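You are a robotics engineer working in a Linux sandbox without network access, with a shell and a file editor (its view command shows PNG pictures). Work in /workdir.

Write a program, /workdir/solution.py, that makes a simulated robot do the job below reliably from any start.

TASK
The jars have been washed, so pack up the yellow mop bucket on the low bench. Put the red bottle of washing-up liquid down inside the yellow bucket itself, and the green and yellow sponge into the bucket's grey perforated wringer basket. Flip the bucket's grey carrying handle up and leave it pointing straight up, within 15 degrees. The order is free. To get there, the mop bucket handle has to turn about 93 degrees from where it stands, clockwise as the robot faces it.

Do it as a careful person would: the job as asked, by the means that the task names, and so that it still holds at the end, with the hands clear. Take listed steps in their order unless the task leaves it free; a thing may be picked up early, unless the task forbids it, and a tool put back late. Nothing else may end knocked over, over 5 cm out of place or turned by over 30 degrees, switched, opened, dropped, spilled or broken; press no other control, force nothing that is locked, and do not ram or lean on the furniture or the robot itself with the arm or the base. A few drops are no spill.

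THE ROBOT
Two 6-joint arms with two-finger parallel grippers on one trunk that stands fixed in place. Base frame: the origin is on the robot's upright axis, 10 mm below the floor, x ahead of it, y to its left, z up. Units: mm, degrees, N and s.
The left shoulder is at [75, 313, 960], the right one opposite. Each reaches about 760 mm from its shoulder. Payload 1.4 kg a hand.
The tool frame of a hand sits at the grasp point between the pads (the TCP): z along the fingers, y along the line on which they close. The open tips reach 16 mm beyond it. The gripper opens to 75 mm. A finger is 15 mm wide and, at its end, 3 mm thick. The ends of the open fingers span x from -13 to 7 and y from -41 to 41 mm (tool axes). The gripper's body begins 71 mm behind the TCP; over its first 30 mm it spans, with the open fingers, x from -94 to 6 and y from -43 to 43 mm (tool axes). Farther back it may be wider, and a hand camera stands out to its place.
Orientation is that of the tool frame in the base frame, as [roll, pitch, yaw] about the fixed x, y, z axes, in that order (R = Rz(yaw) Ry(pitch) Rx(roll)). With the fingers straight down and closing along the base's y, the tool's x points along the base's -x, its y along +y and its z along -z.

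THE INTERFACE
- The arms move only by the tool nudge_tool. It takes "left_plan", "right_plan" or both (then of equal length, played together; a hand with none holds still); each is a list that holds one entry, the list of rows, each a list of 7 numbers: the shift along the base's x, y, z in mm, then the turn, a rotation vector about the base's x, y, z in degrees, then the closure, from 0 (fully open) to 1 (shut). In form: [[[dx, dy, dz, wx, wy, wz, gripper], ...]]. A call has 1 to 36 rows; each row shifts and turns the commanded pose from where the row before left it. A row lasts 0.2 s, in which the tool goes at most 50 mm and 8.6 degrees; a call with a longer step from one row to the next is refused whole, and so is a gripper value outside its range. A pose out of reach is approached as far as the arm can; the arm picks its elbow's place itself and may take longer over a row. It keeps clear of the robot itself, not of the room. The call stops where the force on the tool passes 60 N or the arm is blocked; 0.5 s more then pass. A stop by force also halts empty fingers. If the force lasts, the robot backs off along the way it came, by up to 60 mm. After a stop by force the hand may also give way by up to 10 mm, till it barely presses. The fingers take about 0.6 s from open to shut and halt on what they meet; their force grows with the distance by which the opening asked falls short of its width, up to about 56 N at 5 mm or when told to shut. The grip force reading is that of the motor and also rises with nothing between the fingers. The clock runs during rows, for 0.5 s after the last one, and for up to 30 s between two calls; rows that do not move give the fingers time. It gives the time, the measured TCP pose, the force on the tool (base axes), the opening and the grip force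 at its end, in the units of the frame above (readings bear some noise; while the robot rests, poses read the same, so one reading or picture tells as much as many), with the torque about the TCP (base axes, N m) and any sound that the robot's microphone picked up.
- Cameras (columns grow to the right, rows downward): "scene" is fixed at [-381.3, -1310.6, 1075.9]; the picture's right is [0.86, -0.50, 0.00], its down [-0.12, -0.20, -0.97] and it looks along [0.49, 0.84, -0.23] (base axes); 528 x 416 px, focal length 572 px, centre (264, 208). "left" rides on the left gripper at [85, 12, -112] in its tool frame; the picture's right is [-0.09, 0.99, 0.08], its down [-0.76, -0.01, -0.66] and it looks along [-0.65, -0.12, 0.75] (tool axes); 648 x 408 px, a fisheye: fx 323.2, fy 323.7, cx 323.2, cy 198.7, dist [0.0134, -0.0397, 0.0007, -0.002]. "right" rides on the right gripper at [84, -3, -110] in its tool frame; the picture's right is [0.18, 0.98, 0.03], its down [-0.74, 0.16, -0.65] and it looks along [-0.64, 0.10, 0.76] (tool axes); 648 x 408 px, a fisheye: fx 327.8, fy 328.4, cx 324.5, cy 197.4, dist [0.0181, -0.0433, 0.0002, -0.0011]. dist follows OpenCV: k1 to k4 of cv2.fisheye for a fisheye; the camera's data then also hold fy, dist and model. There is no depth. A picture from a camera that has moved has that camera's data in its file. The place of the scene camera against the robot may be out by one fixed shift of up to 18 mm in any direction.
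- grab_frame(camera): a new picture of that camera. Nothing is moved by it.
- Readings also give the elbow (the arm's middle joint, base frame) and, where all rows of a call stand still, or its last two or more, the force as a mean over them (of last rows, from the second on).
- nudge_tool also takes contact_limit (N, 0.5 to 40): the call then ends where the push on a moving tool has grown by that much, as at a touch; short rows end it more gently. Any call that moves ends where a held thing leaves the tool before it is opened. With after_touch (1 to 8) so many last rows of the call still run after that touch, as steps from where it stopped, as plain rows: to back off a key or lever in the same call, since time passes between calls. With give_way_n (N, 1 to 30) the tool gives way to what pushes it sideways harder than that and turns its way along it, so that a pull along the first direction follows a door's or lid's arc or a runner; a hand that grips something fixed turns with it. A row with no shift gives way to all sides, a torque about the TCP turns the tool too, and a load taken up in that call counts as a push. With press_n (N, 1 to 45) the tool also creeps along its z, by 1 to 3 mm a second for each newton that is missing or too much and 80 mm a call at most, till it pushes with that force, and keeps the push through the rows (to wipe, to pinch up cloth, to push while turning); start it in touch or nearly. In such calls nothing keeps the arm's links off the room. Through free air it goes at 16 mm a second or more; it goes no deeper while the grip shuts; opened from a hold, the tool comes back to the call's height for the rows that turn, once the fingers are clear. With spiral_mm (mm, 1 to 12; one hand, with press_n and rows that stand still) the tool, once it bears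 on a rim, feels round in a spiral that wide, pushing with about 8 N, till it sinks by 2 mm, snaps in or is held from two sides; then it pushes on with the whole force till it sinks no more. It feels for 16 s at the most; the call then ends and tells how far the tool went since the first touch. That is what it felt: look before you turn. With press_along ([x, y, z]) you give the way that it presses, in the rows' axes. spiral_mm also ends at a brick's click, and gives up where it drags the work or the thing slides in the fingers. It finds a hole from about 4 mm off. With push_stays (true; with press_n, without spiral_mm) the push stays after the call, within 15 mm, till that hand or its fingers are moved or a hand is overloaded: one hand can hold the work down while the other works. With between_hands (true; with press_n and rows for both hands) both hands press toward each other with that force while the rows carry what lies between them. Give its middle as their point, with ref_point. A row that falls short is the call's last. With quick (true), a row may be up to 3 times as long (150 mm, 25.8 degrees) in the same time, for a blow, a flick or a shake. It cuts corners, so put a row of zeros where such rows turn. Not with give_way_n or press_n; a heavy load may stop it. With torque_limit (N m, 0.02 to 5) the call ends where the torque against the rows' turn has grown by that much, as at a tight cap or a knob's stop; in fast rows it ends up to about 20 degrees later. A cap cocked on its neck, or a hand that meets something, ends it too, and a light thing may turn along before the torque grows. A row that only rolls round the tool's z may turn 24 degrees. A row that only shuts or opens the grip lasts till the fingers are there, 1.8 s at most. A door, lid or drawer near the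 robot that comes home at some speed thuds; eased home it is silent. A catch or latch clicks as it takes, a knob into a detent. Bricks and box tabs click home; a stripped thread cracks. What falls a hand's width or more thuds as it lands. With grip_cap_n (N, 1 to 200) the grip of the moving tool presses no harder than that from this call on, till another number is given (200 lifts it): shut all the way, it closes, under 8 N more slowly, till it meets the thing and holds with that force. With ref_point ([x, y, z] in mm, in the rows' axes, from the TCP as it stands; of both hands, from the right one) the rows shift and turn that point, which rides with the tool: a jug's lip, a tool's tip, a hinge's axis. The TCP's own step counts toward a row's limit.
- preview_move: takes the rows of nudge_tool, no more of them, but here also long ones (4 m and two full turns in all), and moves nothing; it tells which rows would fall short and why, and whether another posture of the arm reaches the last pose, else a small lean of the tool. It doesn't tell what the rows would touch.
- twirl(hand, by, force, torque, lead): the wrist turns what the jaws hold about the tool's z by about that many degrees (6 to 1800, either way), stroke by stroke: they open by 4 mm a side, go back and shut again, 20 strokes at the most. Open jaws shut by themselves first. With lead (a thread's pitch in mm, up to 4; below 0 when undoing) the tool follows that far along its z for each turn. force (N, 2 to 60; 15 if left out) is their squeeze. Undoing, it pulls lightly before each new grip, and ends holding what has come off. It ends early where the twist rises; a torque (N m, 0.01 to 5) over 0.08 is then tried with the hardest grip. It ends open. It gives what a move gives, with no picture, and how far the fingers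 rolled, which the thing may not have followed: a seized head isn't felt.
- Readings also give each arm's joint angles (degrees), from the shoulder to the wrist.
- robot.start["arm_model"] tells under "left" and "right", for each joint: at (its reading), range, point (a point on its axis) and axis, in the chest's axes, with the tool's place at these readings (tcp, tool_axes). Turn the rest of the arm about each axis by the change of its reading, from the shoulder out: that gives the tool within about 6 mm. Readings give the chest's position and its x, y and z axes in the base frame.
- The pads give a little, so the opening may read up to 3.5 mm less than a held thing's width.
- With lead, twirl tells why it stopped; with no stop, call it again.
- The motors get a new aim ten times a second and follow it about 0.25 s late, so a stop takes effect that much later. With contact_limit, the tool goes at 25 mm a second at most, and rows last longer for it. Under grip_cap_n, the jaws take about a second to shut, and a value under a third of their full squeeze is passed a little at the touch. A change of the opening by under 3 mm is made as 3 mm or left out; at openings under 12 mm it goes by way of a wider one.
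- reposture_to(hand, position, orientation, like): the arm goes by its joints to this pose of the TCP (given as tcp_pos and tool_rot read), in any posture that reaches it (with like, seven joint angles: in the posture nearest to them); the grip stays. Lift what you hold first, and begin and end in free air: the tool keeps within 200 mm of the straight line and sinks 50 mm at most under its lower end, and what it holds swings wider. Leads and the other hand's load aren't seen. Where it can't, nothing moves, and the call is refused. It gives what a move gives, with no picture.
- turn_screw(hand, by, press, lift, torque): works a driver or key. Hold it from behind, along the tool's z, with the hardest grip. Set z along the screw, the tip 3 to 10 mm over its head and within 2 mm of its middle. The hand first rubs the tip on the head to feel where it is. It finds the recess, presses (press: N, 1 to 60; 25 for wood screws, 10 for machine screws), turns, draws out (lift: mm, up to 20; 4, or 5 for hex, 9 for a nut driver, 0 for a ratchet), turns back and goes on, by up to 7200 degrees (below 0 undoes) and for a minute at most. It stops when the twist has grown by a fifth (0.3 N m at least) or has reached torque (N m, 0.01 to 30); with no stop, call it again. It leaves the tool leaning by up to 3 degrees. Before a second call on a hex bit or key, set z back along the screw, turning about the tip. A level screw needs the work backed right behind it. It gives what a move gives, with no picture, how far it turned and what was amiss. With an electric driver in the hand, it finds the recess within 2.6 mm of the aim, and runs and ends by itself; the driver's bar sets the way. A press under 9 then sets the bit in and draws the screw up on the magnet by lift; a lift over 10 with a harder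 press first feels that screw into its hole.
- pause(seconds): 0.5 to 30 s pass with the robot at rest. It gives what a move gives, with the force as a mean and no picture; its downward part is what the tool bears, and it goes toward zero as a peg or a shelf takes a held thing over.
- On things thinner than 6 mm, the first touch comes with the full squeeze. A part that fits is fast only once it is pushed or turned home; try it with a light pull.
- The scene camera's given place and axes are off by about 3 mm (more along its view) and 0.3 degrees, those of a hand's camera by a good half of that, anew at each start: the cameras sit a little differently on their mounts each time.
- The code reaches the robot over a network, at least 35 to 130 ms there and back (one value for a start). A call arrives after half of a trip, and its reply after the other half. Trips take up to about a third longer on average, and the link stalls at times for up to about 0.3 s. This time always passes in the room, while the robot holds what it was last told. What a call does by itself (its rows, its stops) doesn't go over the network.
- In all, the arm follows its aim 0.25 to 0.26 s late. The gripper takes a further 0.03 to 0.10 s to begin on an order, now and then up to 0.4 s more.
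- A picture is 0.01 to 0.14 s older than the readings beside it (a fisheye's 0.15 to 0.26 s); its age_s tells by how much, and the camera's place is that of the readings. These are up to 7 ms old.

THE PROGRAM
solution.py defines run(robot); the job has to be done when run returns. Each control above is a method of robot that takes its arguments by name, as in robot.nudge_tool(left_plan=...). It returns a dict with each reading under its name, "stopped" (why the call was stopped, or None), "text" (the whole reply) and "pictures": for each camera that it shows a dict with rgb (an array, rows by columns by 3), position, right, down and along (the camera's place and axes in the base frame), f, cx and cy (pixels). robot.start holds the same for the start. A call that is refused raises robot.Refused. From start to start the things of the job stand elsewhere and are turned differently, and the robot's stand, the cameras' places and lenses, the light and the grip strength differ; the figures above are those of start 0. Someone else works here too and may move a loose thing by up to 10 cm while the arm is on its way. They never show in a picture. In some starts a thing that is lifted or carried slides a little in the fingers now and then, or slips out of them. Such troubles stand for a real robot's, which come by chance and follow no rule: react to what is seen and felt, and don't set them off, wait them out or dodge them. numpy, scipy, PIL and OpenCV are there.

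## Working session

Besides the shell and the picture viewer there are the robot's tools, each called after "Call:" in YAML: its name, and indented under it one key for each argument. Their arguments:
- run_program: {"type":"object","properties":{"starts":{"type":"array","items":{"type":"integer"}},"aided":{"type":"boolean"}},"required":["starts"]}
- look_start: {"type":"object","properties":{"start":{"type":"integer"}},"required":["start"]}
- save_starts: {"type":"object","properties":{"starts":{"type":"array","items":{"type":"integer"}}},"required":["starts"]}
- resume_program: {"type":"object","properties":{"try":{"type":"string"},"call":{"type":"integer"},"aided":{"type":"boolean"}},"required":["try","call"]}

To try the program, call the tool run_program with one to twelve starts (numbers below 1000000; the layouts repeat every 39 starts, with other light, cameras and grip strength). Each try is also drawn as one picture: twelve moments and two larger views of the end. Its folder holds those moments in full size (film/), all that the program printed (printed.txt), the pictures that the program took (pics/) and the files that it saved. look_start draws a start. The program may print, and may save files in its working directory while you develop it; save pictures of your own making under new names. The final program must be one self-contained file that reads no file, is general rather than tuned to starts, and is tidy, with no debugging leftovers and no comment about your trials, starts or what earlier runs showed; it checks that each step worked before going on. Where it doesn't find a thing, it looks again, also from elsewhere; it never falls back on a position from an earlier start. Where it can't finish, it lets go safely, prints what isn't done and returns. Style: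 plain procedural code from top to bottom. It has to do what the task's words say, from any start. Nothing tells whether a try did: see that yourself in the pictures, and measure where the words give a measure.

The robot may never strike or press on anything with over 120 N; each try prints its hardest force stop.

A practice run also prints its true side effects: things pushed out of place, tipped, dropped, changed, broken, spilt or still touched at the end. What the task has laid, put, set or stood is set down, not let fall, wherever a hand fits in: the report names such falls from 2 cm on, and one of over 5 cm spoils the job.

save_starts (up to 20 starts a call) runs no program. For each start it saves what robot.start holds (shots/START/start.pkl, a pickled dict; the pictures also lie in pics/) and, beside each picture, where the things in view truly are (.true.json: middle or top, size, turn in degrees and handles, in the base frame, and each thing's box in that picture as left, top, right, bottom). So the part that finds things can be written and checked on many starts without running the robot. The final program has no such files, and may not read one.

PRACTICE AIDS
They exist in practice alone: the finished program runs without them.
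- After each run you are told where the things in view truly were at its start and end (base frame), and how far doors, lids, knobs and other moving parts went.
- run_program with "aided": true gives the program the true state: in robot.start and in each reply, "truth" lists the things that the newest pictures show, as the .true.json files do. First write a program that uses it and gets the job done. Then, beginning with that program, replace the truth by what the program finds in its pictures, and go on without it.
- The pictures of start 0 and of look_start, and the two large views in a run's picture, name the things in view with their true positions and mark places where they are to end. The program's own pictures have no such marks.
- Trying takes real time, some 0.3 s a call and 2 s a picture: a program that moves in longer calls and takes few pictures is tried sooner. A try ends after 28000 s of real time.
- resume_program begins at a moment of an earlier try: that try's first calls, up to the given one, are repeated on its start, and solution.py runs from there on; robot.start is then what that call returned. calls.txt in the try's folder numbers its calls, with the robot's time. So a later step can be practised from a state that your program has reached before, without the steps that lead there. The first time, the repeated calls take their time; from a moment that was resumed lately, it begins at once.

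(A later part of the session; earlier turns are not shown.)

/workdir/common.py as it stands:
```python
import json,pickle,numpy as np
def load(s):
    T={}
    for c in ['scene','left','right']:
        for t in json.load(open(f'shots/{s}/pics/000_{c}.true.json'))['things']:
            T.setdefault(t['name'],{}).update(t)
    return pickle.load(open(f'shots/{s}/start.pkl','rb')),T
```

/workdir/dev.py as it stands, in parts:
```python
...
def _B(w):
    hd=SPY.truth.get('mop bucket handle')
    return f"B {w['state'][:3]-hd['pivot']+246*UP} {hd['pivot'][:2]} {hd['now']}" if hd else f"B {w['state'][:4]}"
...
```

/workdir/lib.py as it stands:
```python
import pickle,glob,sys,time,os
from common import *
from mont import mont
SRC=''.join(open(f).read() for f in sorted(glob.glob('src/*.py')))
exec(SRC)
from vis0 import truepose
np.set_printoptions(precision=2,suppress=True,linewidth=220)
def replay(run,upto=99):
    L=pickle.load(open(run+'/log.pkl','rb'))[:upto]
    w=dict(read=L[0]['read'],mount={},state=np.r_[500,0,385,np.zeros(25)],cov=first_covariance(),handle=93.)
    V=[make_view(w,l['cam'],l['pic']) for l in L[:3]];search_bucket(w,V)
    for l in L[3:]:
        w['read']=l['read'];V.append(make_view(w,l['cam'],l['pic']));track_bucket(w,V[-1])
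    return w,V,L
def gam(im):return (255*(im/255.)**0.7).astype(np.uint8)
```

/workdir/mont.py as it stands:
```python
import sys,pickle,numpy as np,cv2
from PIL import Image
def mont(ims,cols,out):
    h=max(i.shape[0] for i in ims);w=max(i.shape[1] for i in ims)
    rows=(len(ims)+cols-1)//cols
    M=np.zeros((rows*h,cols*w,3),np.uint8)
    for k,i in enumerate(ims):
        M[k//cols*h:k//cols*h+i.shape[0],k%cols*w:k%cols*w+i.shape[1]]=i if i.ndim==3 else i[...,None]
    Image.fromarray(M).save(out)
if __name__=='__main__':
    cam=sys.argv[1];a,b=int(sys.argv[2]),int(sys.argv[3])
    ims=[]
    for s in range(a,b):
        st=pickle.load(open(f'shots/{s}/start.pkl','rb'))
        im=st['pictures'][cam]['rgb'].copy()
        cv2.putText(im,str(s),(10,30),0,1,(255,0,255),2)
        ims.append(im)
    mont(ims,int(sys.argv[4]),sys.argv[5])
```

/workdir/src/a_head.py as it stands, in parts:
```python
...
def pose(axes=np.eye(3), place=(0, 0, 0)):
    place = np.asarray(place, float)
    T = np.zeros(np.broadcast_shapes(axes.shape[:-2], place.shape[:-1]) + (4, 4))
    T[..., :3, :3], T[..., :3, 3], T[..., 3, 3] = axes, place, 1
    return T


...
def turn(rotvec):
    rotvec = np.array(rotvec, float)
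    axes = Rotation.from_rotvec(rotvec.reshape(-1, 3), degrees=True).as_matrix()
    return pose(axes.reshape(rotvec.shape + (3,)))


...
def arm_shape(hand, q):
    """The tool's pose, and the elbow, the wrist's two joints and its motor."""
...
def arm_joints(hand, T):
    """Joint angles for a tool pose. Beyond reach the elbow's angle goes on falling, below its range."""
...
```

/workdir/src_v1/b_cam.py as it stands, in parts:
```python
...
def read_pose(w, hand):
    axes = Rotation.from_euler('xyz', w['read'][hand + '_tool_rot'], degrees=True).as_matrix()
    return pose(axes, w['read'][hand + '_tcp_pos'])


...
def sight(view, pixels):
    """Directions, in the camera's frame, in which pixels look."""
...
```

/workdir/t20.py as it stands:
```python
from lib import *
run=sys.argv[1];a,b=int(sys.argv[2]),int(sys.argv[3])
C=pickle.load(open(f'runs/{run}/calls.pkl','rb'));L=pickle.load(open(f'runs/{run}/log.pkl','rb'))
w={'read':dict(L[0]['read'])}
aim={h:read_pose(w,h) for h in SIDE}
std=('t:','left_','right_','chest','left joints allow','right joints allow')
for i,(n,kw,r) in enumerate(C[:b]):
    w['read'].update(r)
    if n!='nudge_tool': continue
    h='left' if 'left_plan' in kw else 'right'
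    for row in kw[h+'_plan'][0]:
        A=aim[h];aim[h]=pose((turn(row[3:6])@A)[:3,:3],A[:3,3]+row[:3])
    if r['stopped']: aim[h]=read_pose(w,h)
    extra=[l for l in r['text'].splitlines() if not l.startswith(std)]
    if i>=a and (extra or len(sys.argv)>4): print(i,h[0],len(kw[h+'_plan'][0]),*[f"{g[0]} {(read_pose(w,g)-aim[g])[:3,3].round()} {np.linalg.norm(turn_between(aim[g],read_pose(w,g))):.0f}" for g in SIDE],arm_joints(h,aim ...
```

```bash
cd /workdir && export OMP_NUM_THREADS=1 OPENBLAS_NUM_THREADS=1; python t20.py 017_start10 27 31 1 | cut -c1-250; python - <<'E'
from lib import *
np.set_printoptions(precision=0)
C=pickle.load(open('runs/017_start10/calls.pkl','rb'))
for i in (28,51,97): print(C[i][2]['left_elbow'],C[i][2]['left_tcp_pos'],C[i][2]['left_joint angles'])
o=[]
for s in list(range(40))+list(range(1001,1021)):
    p=load(s)[0]['pictures']['scene']
    o.append(f"{s}:{np.array(p['position']).astype(int)}")
print(*o)
E
```

```text
27 l 5 l [-13.  -2. -11.] 3 r [ 4. -1.  1.] 0 [ 16.7  66.2  87.8  -0.4 123.6  47.6] [ 0.1  0.8  0.9  0.8 -0.6 -0.2] [0.1, 0.3, -2.5] 29.4 57.7 
28 l 21 l [0. 0. 0.] 0 r [ 4. -1.  1.] 0 [ 0.4 61.2 36.4 46.9 84.2 -3.3] [0. 0. 0. 0. 0. 0.] [-1.4, 0.0, -2.4] 29.4 57.6 the left forearm leant on something, up to 68 N / hardest press of base, trunk or arm so far: 66 N / stops so far: 1 / stopped in
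30 l 15 l [-9. -1. -5.] 2 r [ 4. -1.  1.] 0 [ 17.   69.7  88.3   0.2 122.4  47.9] [-0.1  0.2  0.3  1.3 -1.1 -0.5] [0.4, -0.8, -1.1] 29.4 57.8 hardest press of base, trunk or arm so far: 66 N / stops so far: 1
[311.2, 301.7, 1087.9] [665.4, 318.7, 892.9] [-0.5, 61.1, 0.0, 36.8, 46.6, 95.8, 3.3]
[312.9, 288.1, 1083.0] [681.6, 286.2, 892.6] [2.7, 62.2, 0.0, 36.3, 42.5, 96.9, 5.9]
[314.1, 291.9, 1082.1] [683.0, 299.5, 886.9] [1.8, 62.5, 0.0, 37.1, 41.3, 97.8, 4.3]
0:[ -381 -1310  1075] 1:[ 511  121 1539] 2:[ 81 956 922] 3:[ 428  289 1899] 4:[ -141 -1003   961] 5:[ 581  193 1935] 6:[ 509   80 1558] 7:[ 110 -685  847] 8:[ 546 -154 1595] 9:[ 501 -119 1968] 10:[ 532  149 1602] 11:[ 469 -568  926] 12:[ 222 -672 1049] 13:[-1066 -2052  1423] 14:[ 700   29 1620] 15:[ 567  -84 1525] 16:[ 708  -17 1859] 17:[ 167  528 1917] 18:[ 143 1014  941] 19:[  69  269 1915] 20:[159 925 907] 21:[ 185   86 1561] 22:[ -40 1111 1118] 23:[ -42 1187 1176] 24:[ 527 -118 1529] 25:[ 775   32 1509] 26:[ 564 -121 1570] 27:[ 362  207 1984] 28:[ 597   48 1939] 29:[ 698    3 1529] 30:[ 253 1112 1184] 31:[  33 -575 1031] 32:[ 265 1290 1131] 33:[ 221  900 1034] 34:[207 961 856] 35:[   61 -1114  1078] 36:[ 522  228 1521] 37:[ 404  872 1001] 38:[ 514  -24 1561] 39:[ 594  166 1660] 1001:[ 469  -70 1594] 1002:[ 569   58 1628] 1003:[ 113  919 1077] 1004:[ -778 -1648  1173] 1005:[  -30 -1031  1187] 1006:[ 135 -670  905] 1007:[137 960 931] 1008:[ 418 1263 1129] 1009:[ 706   15 1909] 1010:[ 228 -778 1070] 1011:[ 649  121 1511] 1012:[213 997 926] 1013:[ 30 802 905] 1014:[ 647  373 1652] 1015:[ 660   62 1524] 1016:[221 878 903] 1017:[ 473  321 1530] 1018:[-142 1107 1132] 1019:[ 486  391 1913] 1020:[ 489  158 1535]
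```

View /workdir/runs/017_start10/film.png

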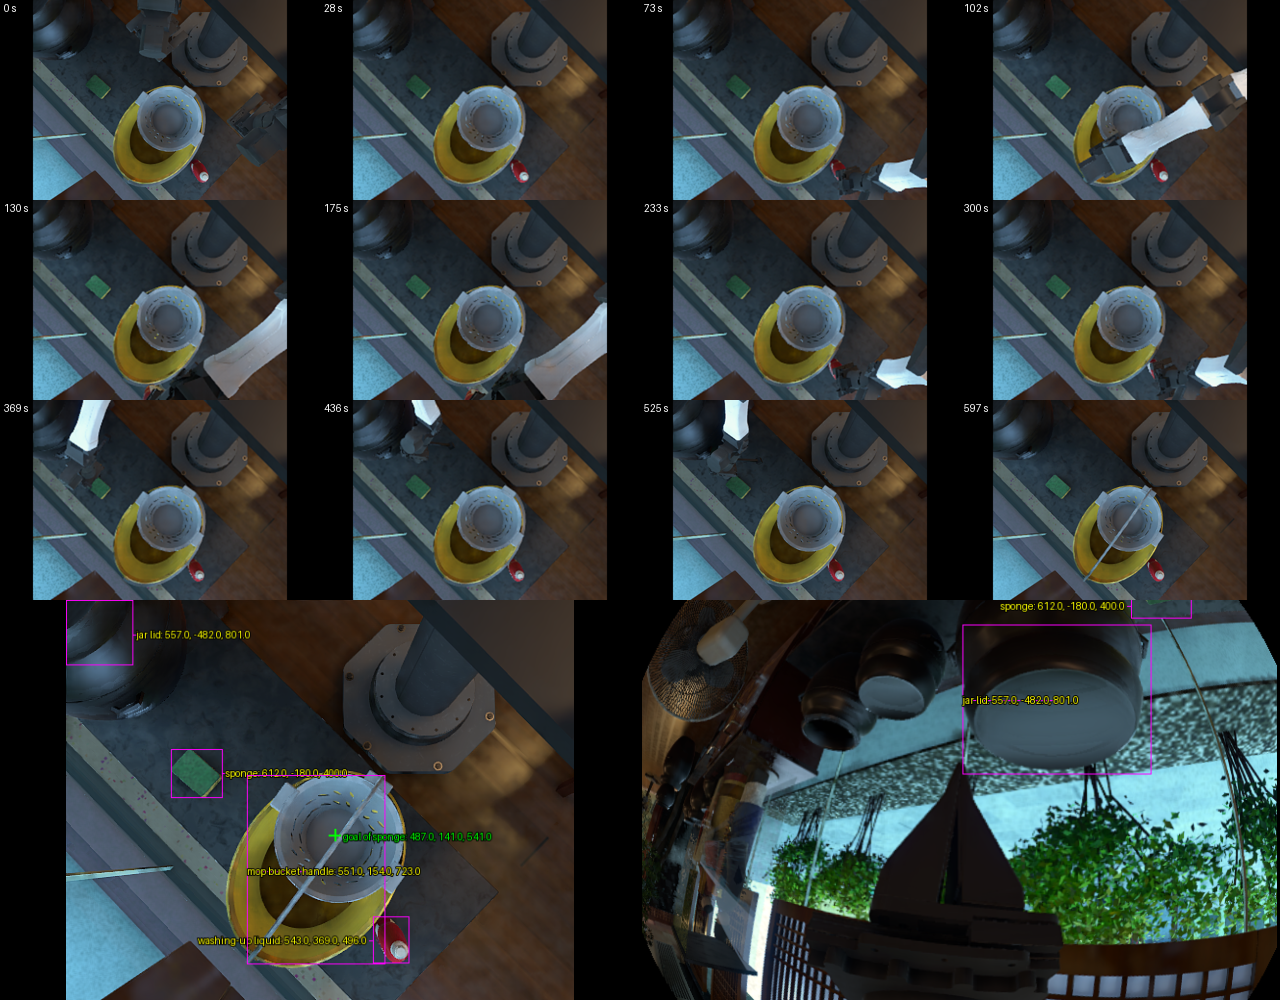

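```bash
cd /workdir && export OMP_NUM_THREADS=1 OPENBLAS_NUM_THREADS=1; python - <<'E'
from lib import *
ims=[]
for s in (10,13,1004,0,3,5,17,1019,1014,1009,16,28):
    im=gam(load(s)[0]['pictures']['scene']['rgb']);cv2.putText(im,str(s),(10,30),0,.8,(255,0,255),2);ims.append(cv2.resize(im,(480,378)))
mont(ims,4,'v/a.png')
E
```

```text
(no output)
```

View /workdir/v/a.png

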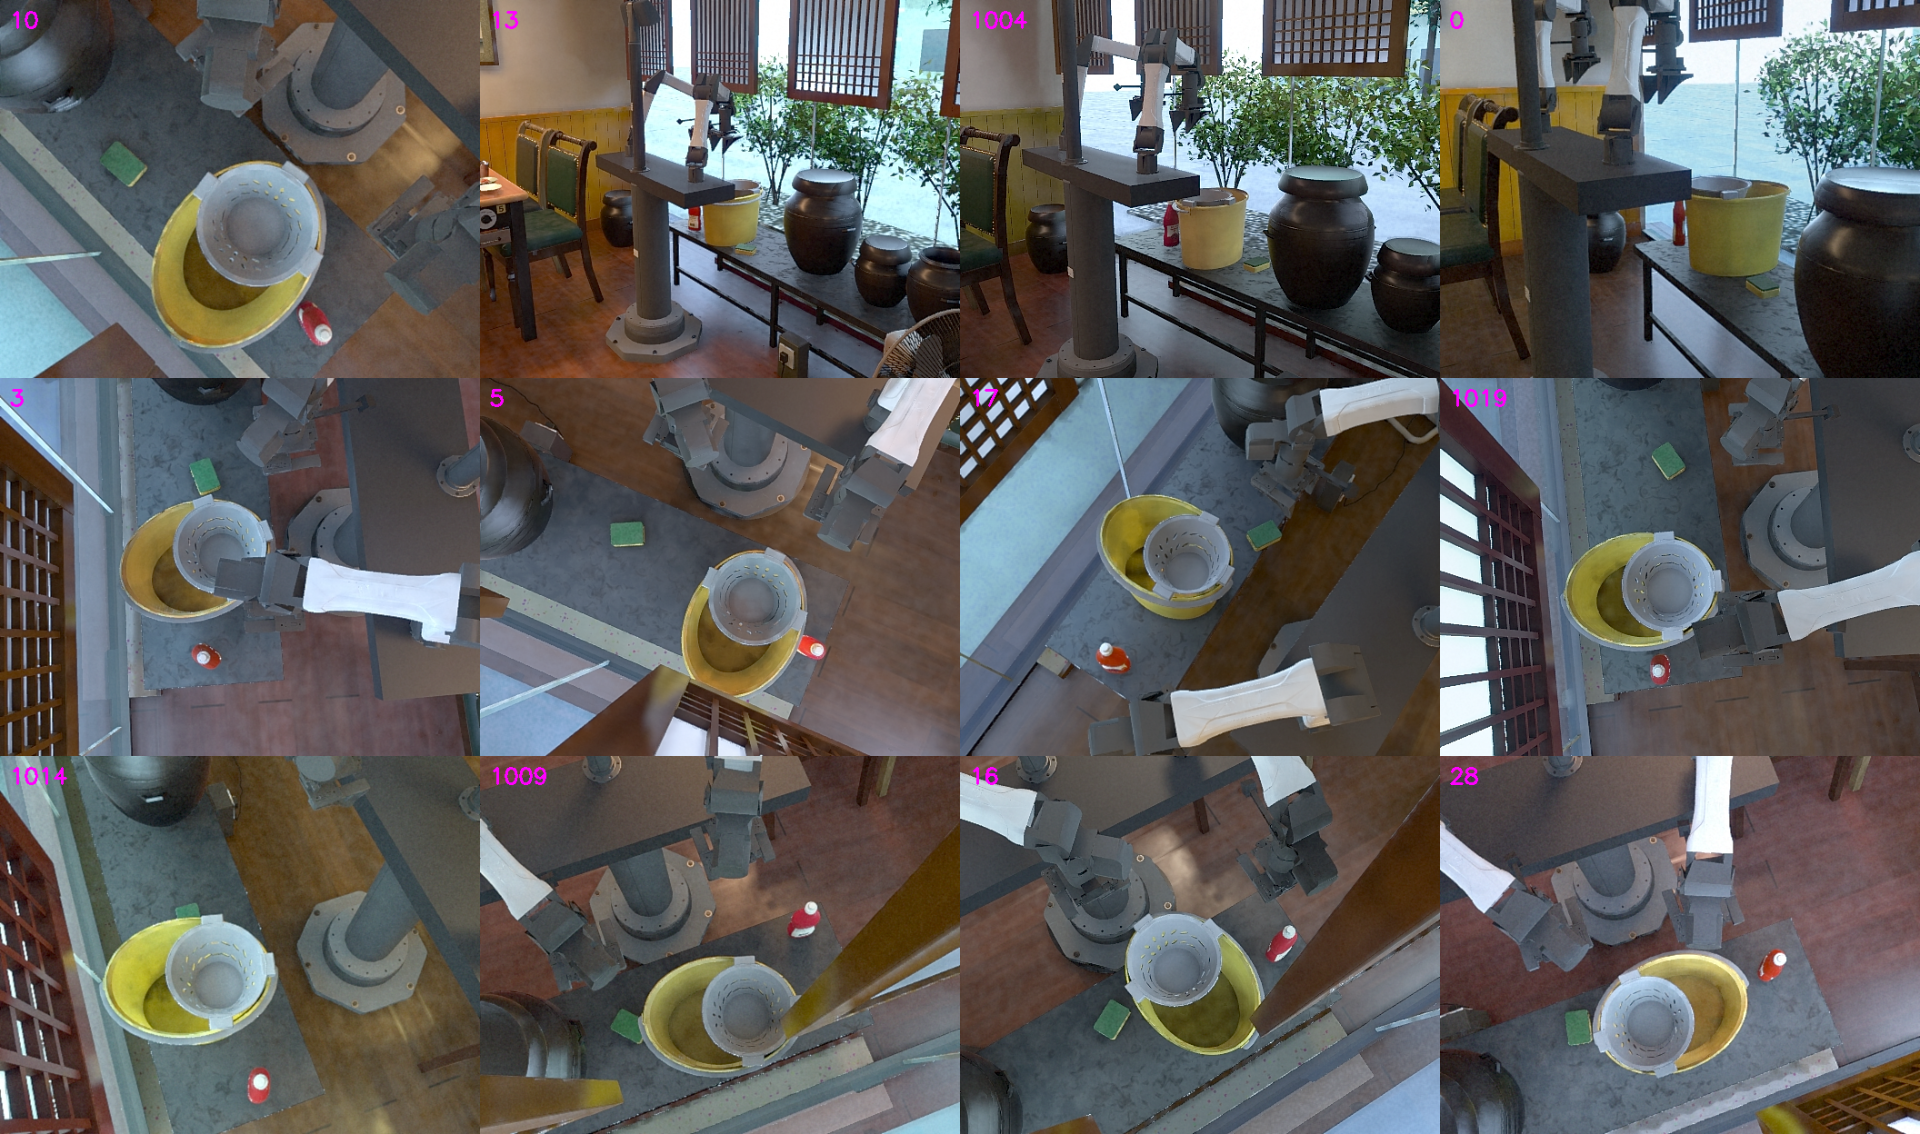

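```bash
cd /workdir && export OMP_NUM_THREADS=1 OPENBLAS_NUM_THREADS=1; python - <<'E'
from lib import *
np.set_printoptions(precision=0)
def hit(s,px,z):
    st,T=load(s);p=st['pictures']['scene'];A=np.column_stack([p['right'],p['down'],p['along']]);b=T['mop bucket handle']['pivot'][2]-246
    r=sight(p,np.array(px)*1.1)@A.T;o=np.array(p['position']);return (o+r*((b+z-o[2])/r[:,2:]))[:,:2].ravel()
for s,px,bp in ((10,[(117,322),(50,377),(165,377)],[(413,280),(330,370),(255,135)]),(5,[(182,286),(60,377),(370,377),(27,222),(20,240)],[(372,200),(315,345),(130,110)]),(16,[(297,280),(290,270),(420,50),(480,150)],[(315,148),(0,290)]),(1009,[(312,283),(305,260),(143,335),(140,345),(0,320)],[(335,140),(60,260)]),(3,[(72,108),(75,370)],[(283,300),(135,315),(262,60)]),(1019,[(98,115),(110,377)],[(310,300),(265,10)]),(1014,[(50,130),(100,370)],[(325,335),(205,40)])):
    print(s,hit(s,px,755),'bench',hit(s,bp,0),load(s)[1].get('jar lid',{}).get('centre'))
for s,px in ((13,[(307,100),(410,108),(212,90),(275,95)]),(1004,[(302,75),(443,76),(180,74),(262,74)]),(0,[(250,40),(342,38),(392,30)])):
    st,T=load(s);p=st['pictures']['scene'];A=np.column_stack([p['right'],p['down'],p['along']]);b=T['mop bucket handle']['pivot'][2]-246
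    r=sight(p,np.array(px)*1.1)@A.T;o=np.array(p['position']);j=T['jar lid']['centre']
    print(s,j,(o+r*((j[0]+330-o[0])/r[:,:1])-[0,0,b]).ravel())
ims=[]
for s in list(range(40))+list(range(1001,1021)):
    p=load(s)[0]['pictures']['scene']
    im=cv2.resize(gam(p['rgb']),(192,151),interpolation=cv2.INTER_AREA);cv2.putText(im,str(s),(4,16),0,.5,(255,0,255),2);ims.append(im)
mont(ims,10,'v/a.png')
E
```

```text
10 [664. 129. 739. 125. 664. 194.] bench [298. 501. 586. 517. 334. -10.] None
5 [ 690.  151.  893.   53.  677.  464.  715. -106.  744. -102.] bench [ 302.  494.  761.  536.  399. -281.] None
16 [697.  79. 680.  78. 486. 429. 666. 414.] bench [ 374.  429.  300. -563.] None
1009 [ 681.  135.  647.  138.  668. -117.  680. -125.  580. -303.] bench [ 273.  485.  346. -414.] [499.0, -450.0, 807.0]
3 [662.  32. 674. 416.] bench [ 315.  401.  739.  405.  306. -322.] None
1019 [694. 145. 681. 535.] bench [ 289.  491.  365. -410.] None
1014 [764.  32. 782. 324.] bench [ 412.  388.  374. -619.] NoneTraceback (most recent call last):
  File "<stdin>", line 10, in <module>
KeyError: 'jar lid'
```

View /workdir/v/a.png

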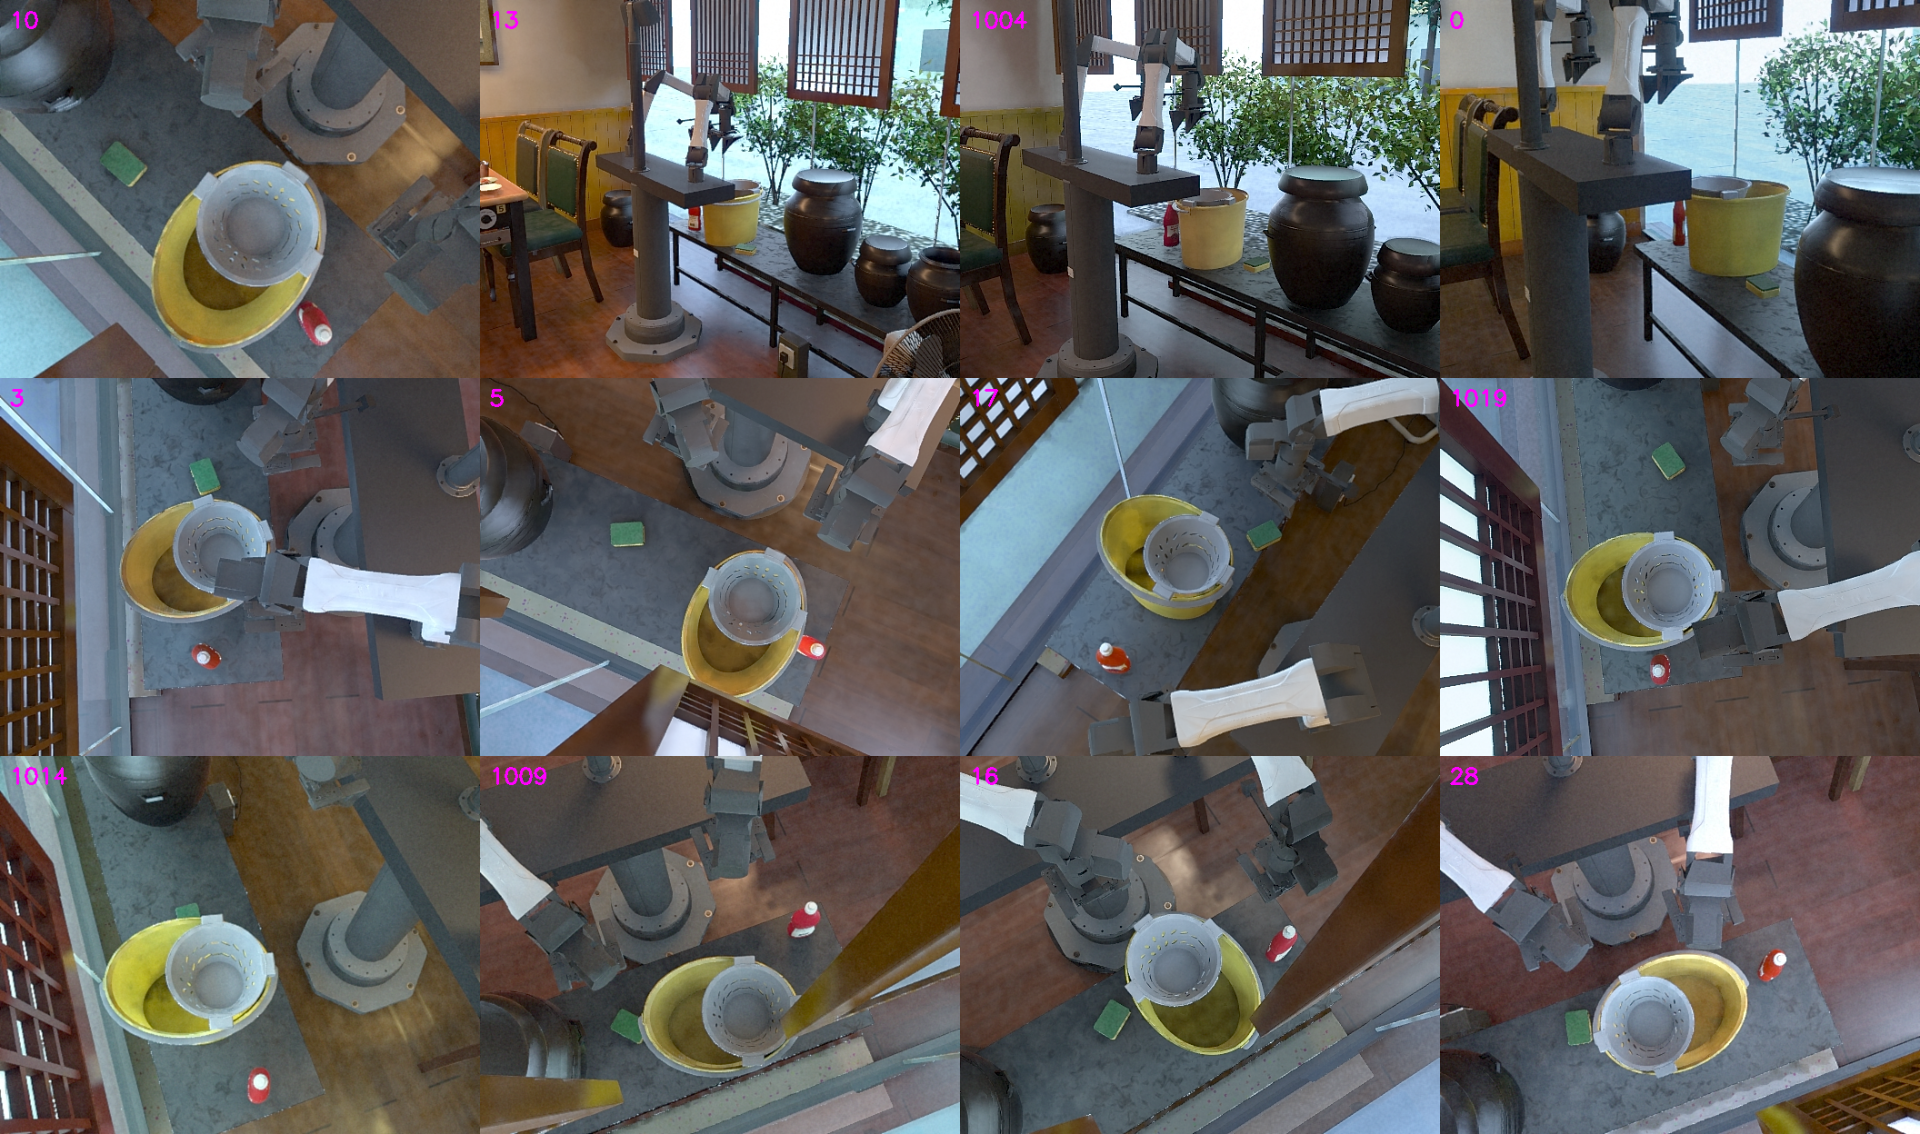

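```bash
cd /workdir && export OMP_NUM_THREADS=1 OPENBLAS_NUM_THREADS=1; python - <<'E'
from lib import *
import re
np.set_printoptions(precision=0)
for run in ('017_start10','017_start0'):
  C=pickle.load(open(f'runs/{run}/calls.pkl','rb'));L=pickle.load(open(f'runs/{run}/log.pkl','rb'))
  w={'read':dict(L[0]['read'])};aim=read_pose(w,'left')
  for i,(n,kw,r) in enumerate(C):
    if n=='reposture_to' and kw['hand']=='left': aim=read_pose(w,'left')
    w['read'].update(r)
    if 'left_plan' in kw:
        P=[]
        for row in kw['left_plan'][0]: aim=pose((turn(row[3:6])@aim)[:3,:3],aim[:3,3]+row[:3]);P.append(aim)
        if 'leant' in r['text']:
            k=int(re.search(r'row (\d+)',r['stopped']).group(1)) if r['stopped'] else len(P)
            for tag,T in (('row-3',P[k-4]),('row',P[k-1]),('read',read_pose(w,'left'))):
                if i in (28,51,185,188): t,(e,p,y,m)=arm_shape('left',arm_joints('left',T));print(i,tag,'tcp',t[:3,3],'pitch',p,'motor',m)
L=pickle.load(open(f'runs/017_start10/log.pkl','rb'))
E
ls runs/017_start10/film | head -20; python - <<'E'
import cv2,glob,numpy as np
F=sorted(glob.glob('/workdir/runs/017_start10/film/*'))
a=[cv2.resize(cv2.imread(F[i]),(792,624)) for i in (3,4)]
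cv2.imwrite('/workdir/v/a.png',(255*(np.hstack(a)/255)**.6).astype(np.uint8))
E
```

```text
28 row-3 tcp [709. 305. 935.] pitch [ 558.  295. 1126.] motor [ 652.  294. 1121.]
28 row tcp [684. 244. 935.] pitch [ 556.  240. 1143.] motor [ 648.  228. 1126.]
28 read tcp [665. 319. 893.] pitch [ 562.  304. 1114.] motor [ 652.  304. 1087.]
51 row-3 tcp [720. 293. 936.] pitch [ 560.  281. 1121.] motor [ 654.  278. 1119.]
51 row tcp [686. 235. 936.] pitch [ 555.  231. 1142.] motor [ 647.  218. 1126.]
51 read tcp [682. 286. 893.] pitch [ 564.  276. 1106.] motor [ 656.  272. 1086.]
185 row-3 tcp [340. 146. 603.] pitch [232.  97. 801.] motor [284.  36. 752.]
185 row tcp [343. 153. 611.] pitch [219. 113. 800.] motor [274.  49. 759.]
185 read tcp [346. 145. 612.] pitch [222. 107. 801.] motor [276.  42. 761.]
188 row-3 tcp [343. 154. 554.] pitch [218. 115. 742.] motor [274.  51. 702.]
188 row tcp [342. 156. 533.] pitch [217. 117. 722.] motor [272.  52. 681.]
188 read tcp [342. 152. 535.] pitch [218. 113. 724.] motor [273.  48. 683.]
00_0s.png
01_28s.png
02_73s.png
03_102s.png
04_130s.png
05_175s.png
06_233s.png
07_300s.png
08_369s.png
09_436s.png
10_525s.png
11_597s.png
```

View /workdir/v/a.png

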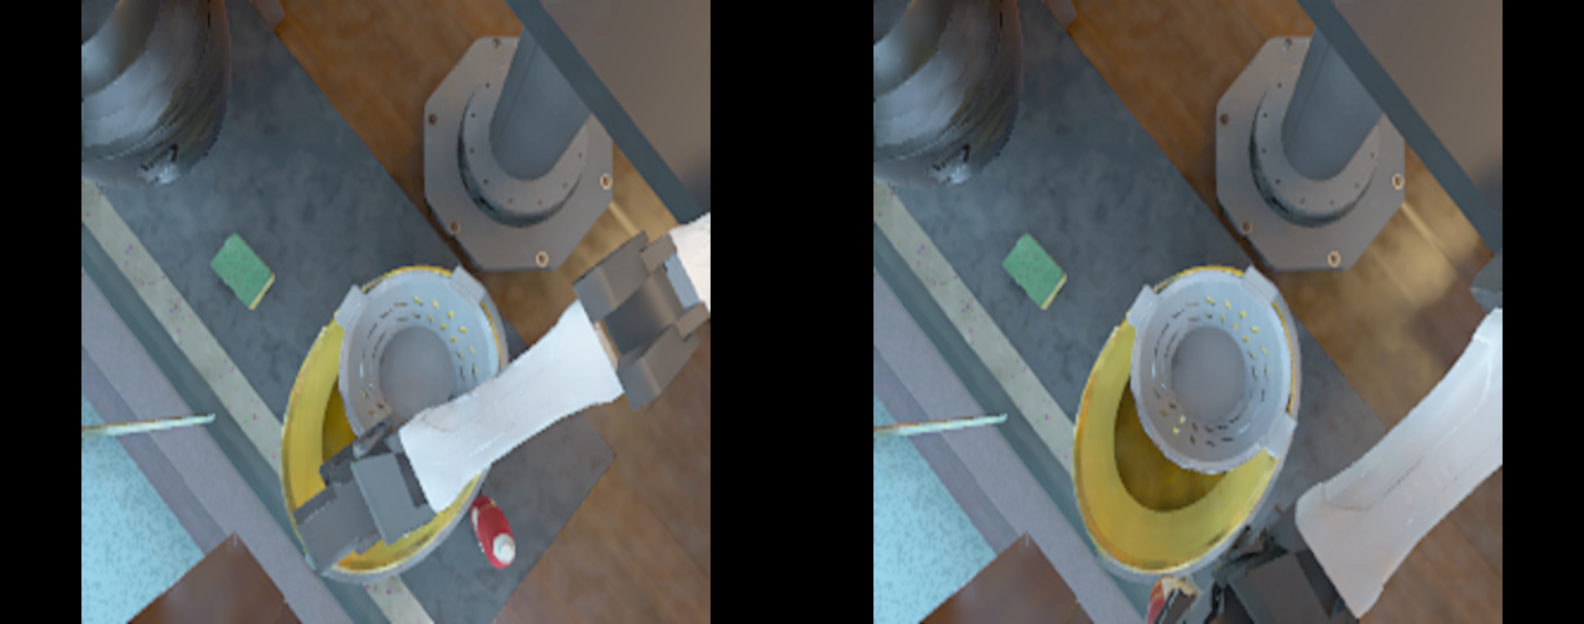

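```bash
cd /workdir && export OMP_NUM_THREADS=1 OPENBLAS_NUM_THREADS=1; python - <<'E'
from lib import *
np.set_printoptions(precision=0)
def ray(s,px):
    p=load(s)[0]['pictures']['scene'];A=np.column_stack([p['right'],p['down'],p['along']])
    return np.array(p['position']),sight(p,np.array(px)*1.1)@A.T
def tri(*R):
    A=sum(np.eye(3)-np.outer(d,d) for o,d in R);return np.linalg.solve(A,sum((np.eye(3)-np.outer(d,d))@o for o,d in R))
print('front-right top',tri(ray(13,(254,182)),ray(1004,(239,177)),ray(0,(251,168)),ray(17,(405,150))))
for z in (850,880,910):
  print(z,[ (lambda o,d:(o+d*(z-o[2])/d[2])[:2])(*ray(s,px)) for s,px in ((3,(381,319)),(1019,(320,275)),(1009,(330,28)),(10,(420,75)),(28,(150,115)))])
for s,a,b in ((0,(251,168),(251,200)),(1004,(239,177),(239,194))):
    for px in (a,b): o,d=ray(s,px);print(s,[o+d*(y-o[1])/d[1] for y in (-400,-430)])
E
python t20.py 017_start0 184 192 1 | cut -c1-200;  grep -E "push|drawn|SEARCH|plan |packed|place" runs/017_start0/full.txt | grep -v mv| cut -c1-170 | head -34
```

```text
front-right top [ 271. -210.  807.]
850 [array([161., 420.]), array([326., 412.]), array([147., 436.]), array([162., 154.]), array([211., -27.])]
880 [array([169., 416.]), array([330., 412.]), array([163., 425.]), array([177., 154.]), array([221., -25.])]
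910 [array([176., 413.]), array([335., 411.]), array([178., 413.]), array([191., 154.]), array([232., -22.])]
0 [array([ 174., -400.,  870.]), array([ 156., -430.,  877.])]
0 [array([ 175., -400.,  801.]), array([ 156., -430.,  810.])]
1004 [array([ 174., -400.,  853.]), array([ 151., -430.,  860.])]
1004 [array([ 173., -400.,  799.]), array([ 151., -430.,  808.])]
184 l 1 l [ 1. -2.  3.] 0 r [ 0. -0. -1.] 0 [-27.8  59.9  42.   82.4  88.9   1.3] [-0.1  0.6 -1.9  1.   0.1 -0.3] [-2.1, 0.5, 0.6] 0.0 43.1 
185 l 20 l [ 3. -8.  1.] 1 r [ 0. -0. -1.] 0 [-49.6  69.9 129.1 -45.2  51.6  29.1] [-0.5 -0.5 -1.2  1.5  0.2 -0.7] [-0.5, -2.4, 0.8] 0.0 42.9 the left forearm leant on something, up to 5 N
188 l 9 l [ 1. -4.  2.] 0 r [ 0. -0. -1.] 0 [-49.4  87.8 115.7 -50.1  51.7  29.4] [-0.4 -0.6 -0.3  1.2 -0.  -0.2] [-1.2, -0.7, 2.2] 0.0 43.3 the left forearm leant on something, up to 6 N
189 l 6 l [ 4. -5.  3.] 1 r [ 0. -0. -1.] 0 [-48.1  92.9 107.6 -47.2  52.9  30.8] [-0.4 -0.3 -0.7  0.3 -0.7 -0.5] [-1.9, -0.8, 2.5] 0.0 42.9 
190 l 33 l [-31.  17. -17.] 7 r [ 0. -0. -1.] 0 [-40.1  97.2  74.1 -22.5  57.5  38.7] [-0.8  1.1  1.4  5.1  0.1 -0.6] [-7.2, 2.3, 3.3] 0.0 42.8 
191 l 10 l [-25.  18. -25.] 6 r [ 0. -0. -1.] 0 [-41.   88.7  85.7 -26.9  56.5  37.6] [ 0.   2.5 -0.   4.   1.5 -0.4] [0.3, -1.9, -7.1] 0.0 42.9 
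[11 c21 t62] plan bottle left [ 0.  85.9] q [  3.  77.  96. -38.  90.  -0.] held [69.  0. 58.]
[11 c21 t62] plan bottle left [ 0.  41.6] q [  3.  77.  96. -38.  93.   2.] held [69.  0. 58.]
[11 c21 t62] plan bottle left [ 0. 19.] q [ 11.  78.  84. -15. 126.  37.] held [69.  0. 58.]
[11 c21 t62] plan bottle left [ 0.  18.5] q [  7.  76.  91. -26. 107.  17.] held [65.  0. 62.]
[11 c21 t62] plan bottle left [ 0.  10.4] q [ 12.  82.  68.  13. 133.  60.] held [66.  0. 61.]
[11 c21 t62] plan bottle left [0.  1.9] q [  9.  77.  80.  -6. 121.  39.] held [62.  0. 65.]
[12 c23 t79] push [524.6  85.8 590.9] [-134.    40.6    0. ] 1 [-10.1   8.5   6.2]
SEARCH 16 True [-102.4   14.9    0.1   -5.8] B [ 5.  -2.5 -0.9] [534.0, 69.0] 93.0
drawn 140 103 157 B [ 5.  -2.5 -0.9] [534.0, 69.0] 93.0
[17 c38 t109] plan bottle left [0.  4.3] q [ 11.  78.  77.   1. 127.  48.] held [64.  0. 63.]
[19 c45 t125] place 6.6 [-113.1  -34.7    3.7    0.    -0. ] l lag [ 2.  -0.7  5.1] w 30.0 56.1 W 9.3 [7.4 0.8 0.1] dyaw 9 tilt 0/0
[29 c77 t171] packed bottle False [-112.   -24.3  120.3] 1 B [ 4.2 -2.8 -4.3] [535.0, 69.0] 93.0
[86 c184 t396] push [368.2 141.4 506.7] [127.5 -53.1  -0. ] 3 [24.9 42.6 50.6]
SEARCH 90 True [ 79.8 -10.7   0.1  -1.8] B [11.3 -0.2 -5.3] [612.0, 58.0] 93.0
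drawn -138 25 156 B [11.3 -0.2 -5.3] [612.0, 58.0] 93.0
[91 c199 t428] push [450.4 136.5 507.7] [ 55.  -25.1  -0. ] 4 [21.6 46.9 48.3]
drawn -60 26 155 B [ 0.8 -2.2 -5.3] [622.0, 61.0] 93.0
[95 c213 t455] push [450.6 139.2 507.7] [ 55.6 -26.   -0. ] 4 [17.9 47.2 50.2]
drawn -61 21 154 B [ 3.9 -4.5 -5.3] [625.0, 64.0] 93.0
[99 c228 t494] plan sponge right [18.7  0. ] q [  4. 125.  12.   8.  56. -66.] held [-17.   6.  23.]
[99 c228 t494] push [ 552.4 -213.1  414.8] [-73.9 -13.    0. ] 1 [-0.1 23.4 -0.3]
[102 c240 t520] plan sponge right [0. 0.] q [  7. 116.  45. -19.  65. -38.] held [-14.   2.  19.]
[104 c246 t534] place 0.0 [ 29.7   2.4   0.    3.   39.3 -83.3   0.    0. ] r lag [-2.7 -1.1 -2. ] w 49.7 4.0 W 0.0 [-14.9 -11.9   1.2] dyaw 4 tilt 0/18.0
[113 c270 t569] packed sponge True [ 57.2  -6.4 197. ] 34.0 B [ 8.  -0.8 -7. ] [625.0, 64.0] 93.0
[114 c273 t580] push [463.9 149.9 506. ] [ 49.9 -25.6  -0. ] 3 [-17.4  41.6 -66.3]
drawn -56 21 153 B [ 6.9  6.5 -6.9] [625.0, 55.0] 93.0
[118 c287 t610] push [462.  146.5 506.1] [ 50.3 -25.2  -0. ] 3 [-17.1  41.7 -66.2]
drawn -56 17 155 B [ 7.7  5.9 -6.9] [626.0, 50.0] 93.0
```

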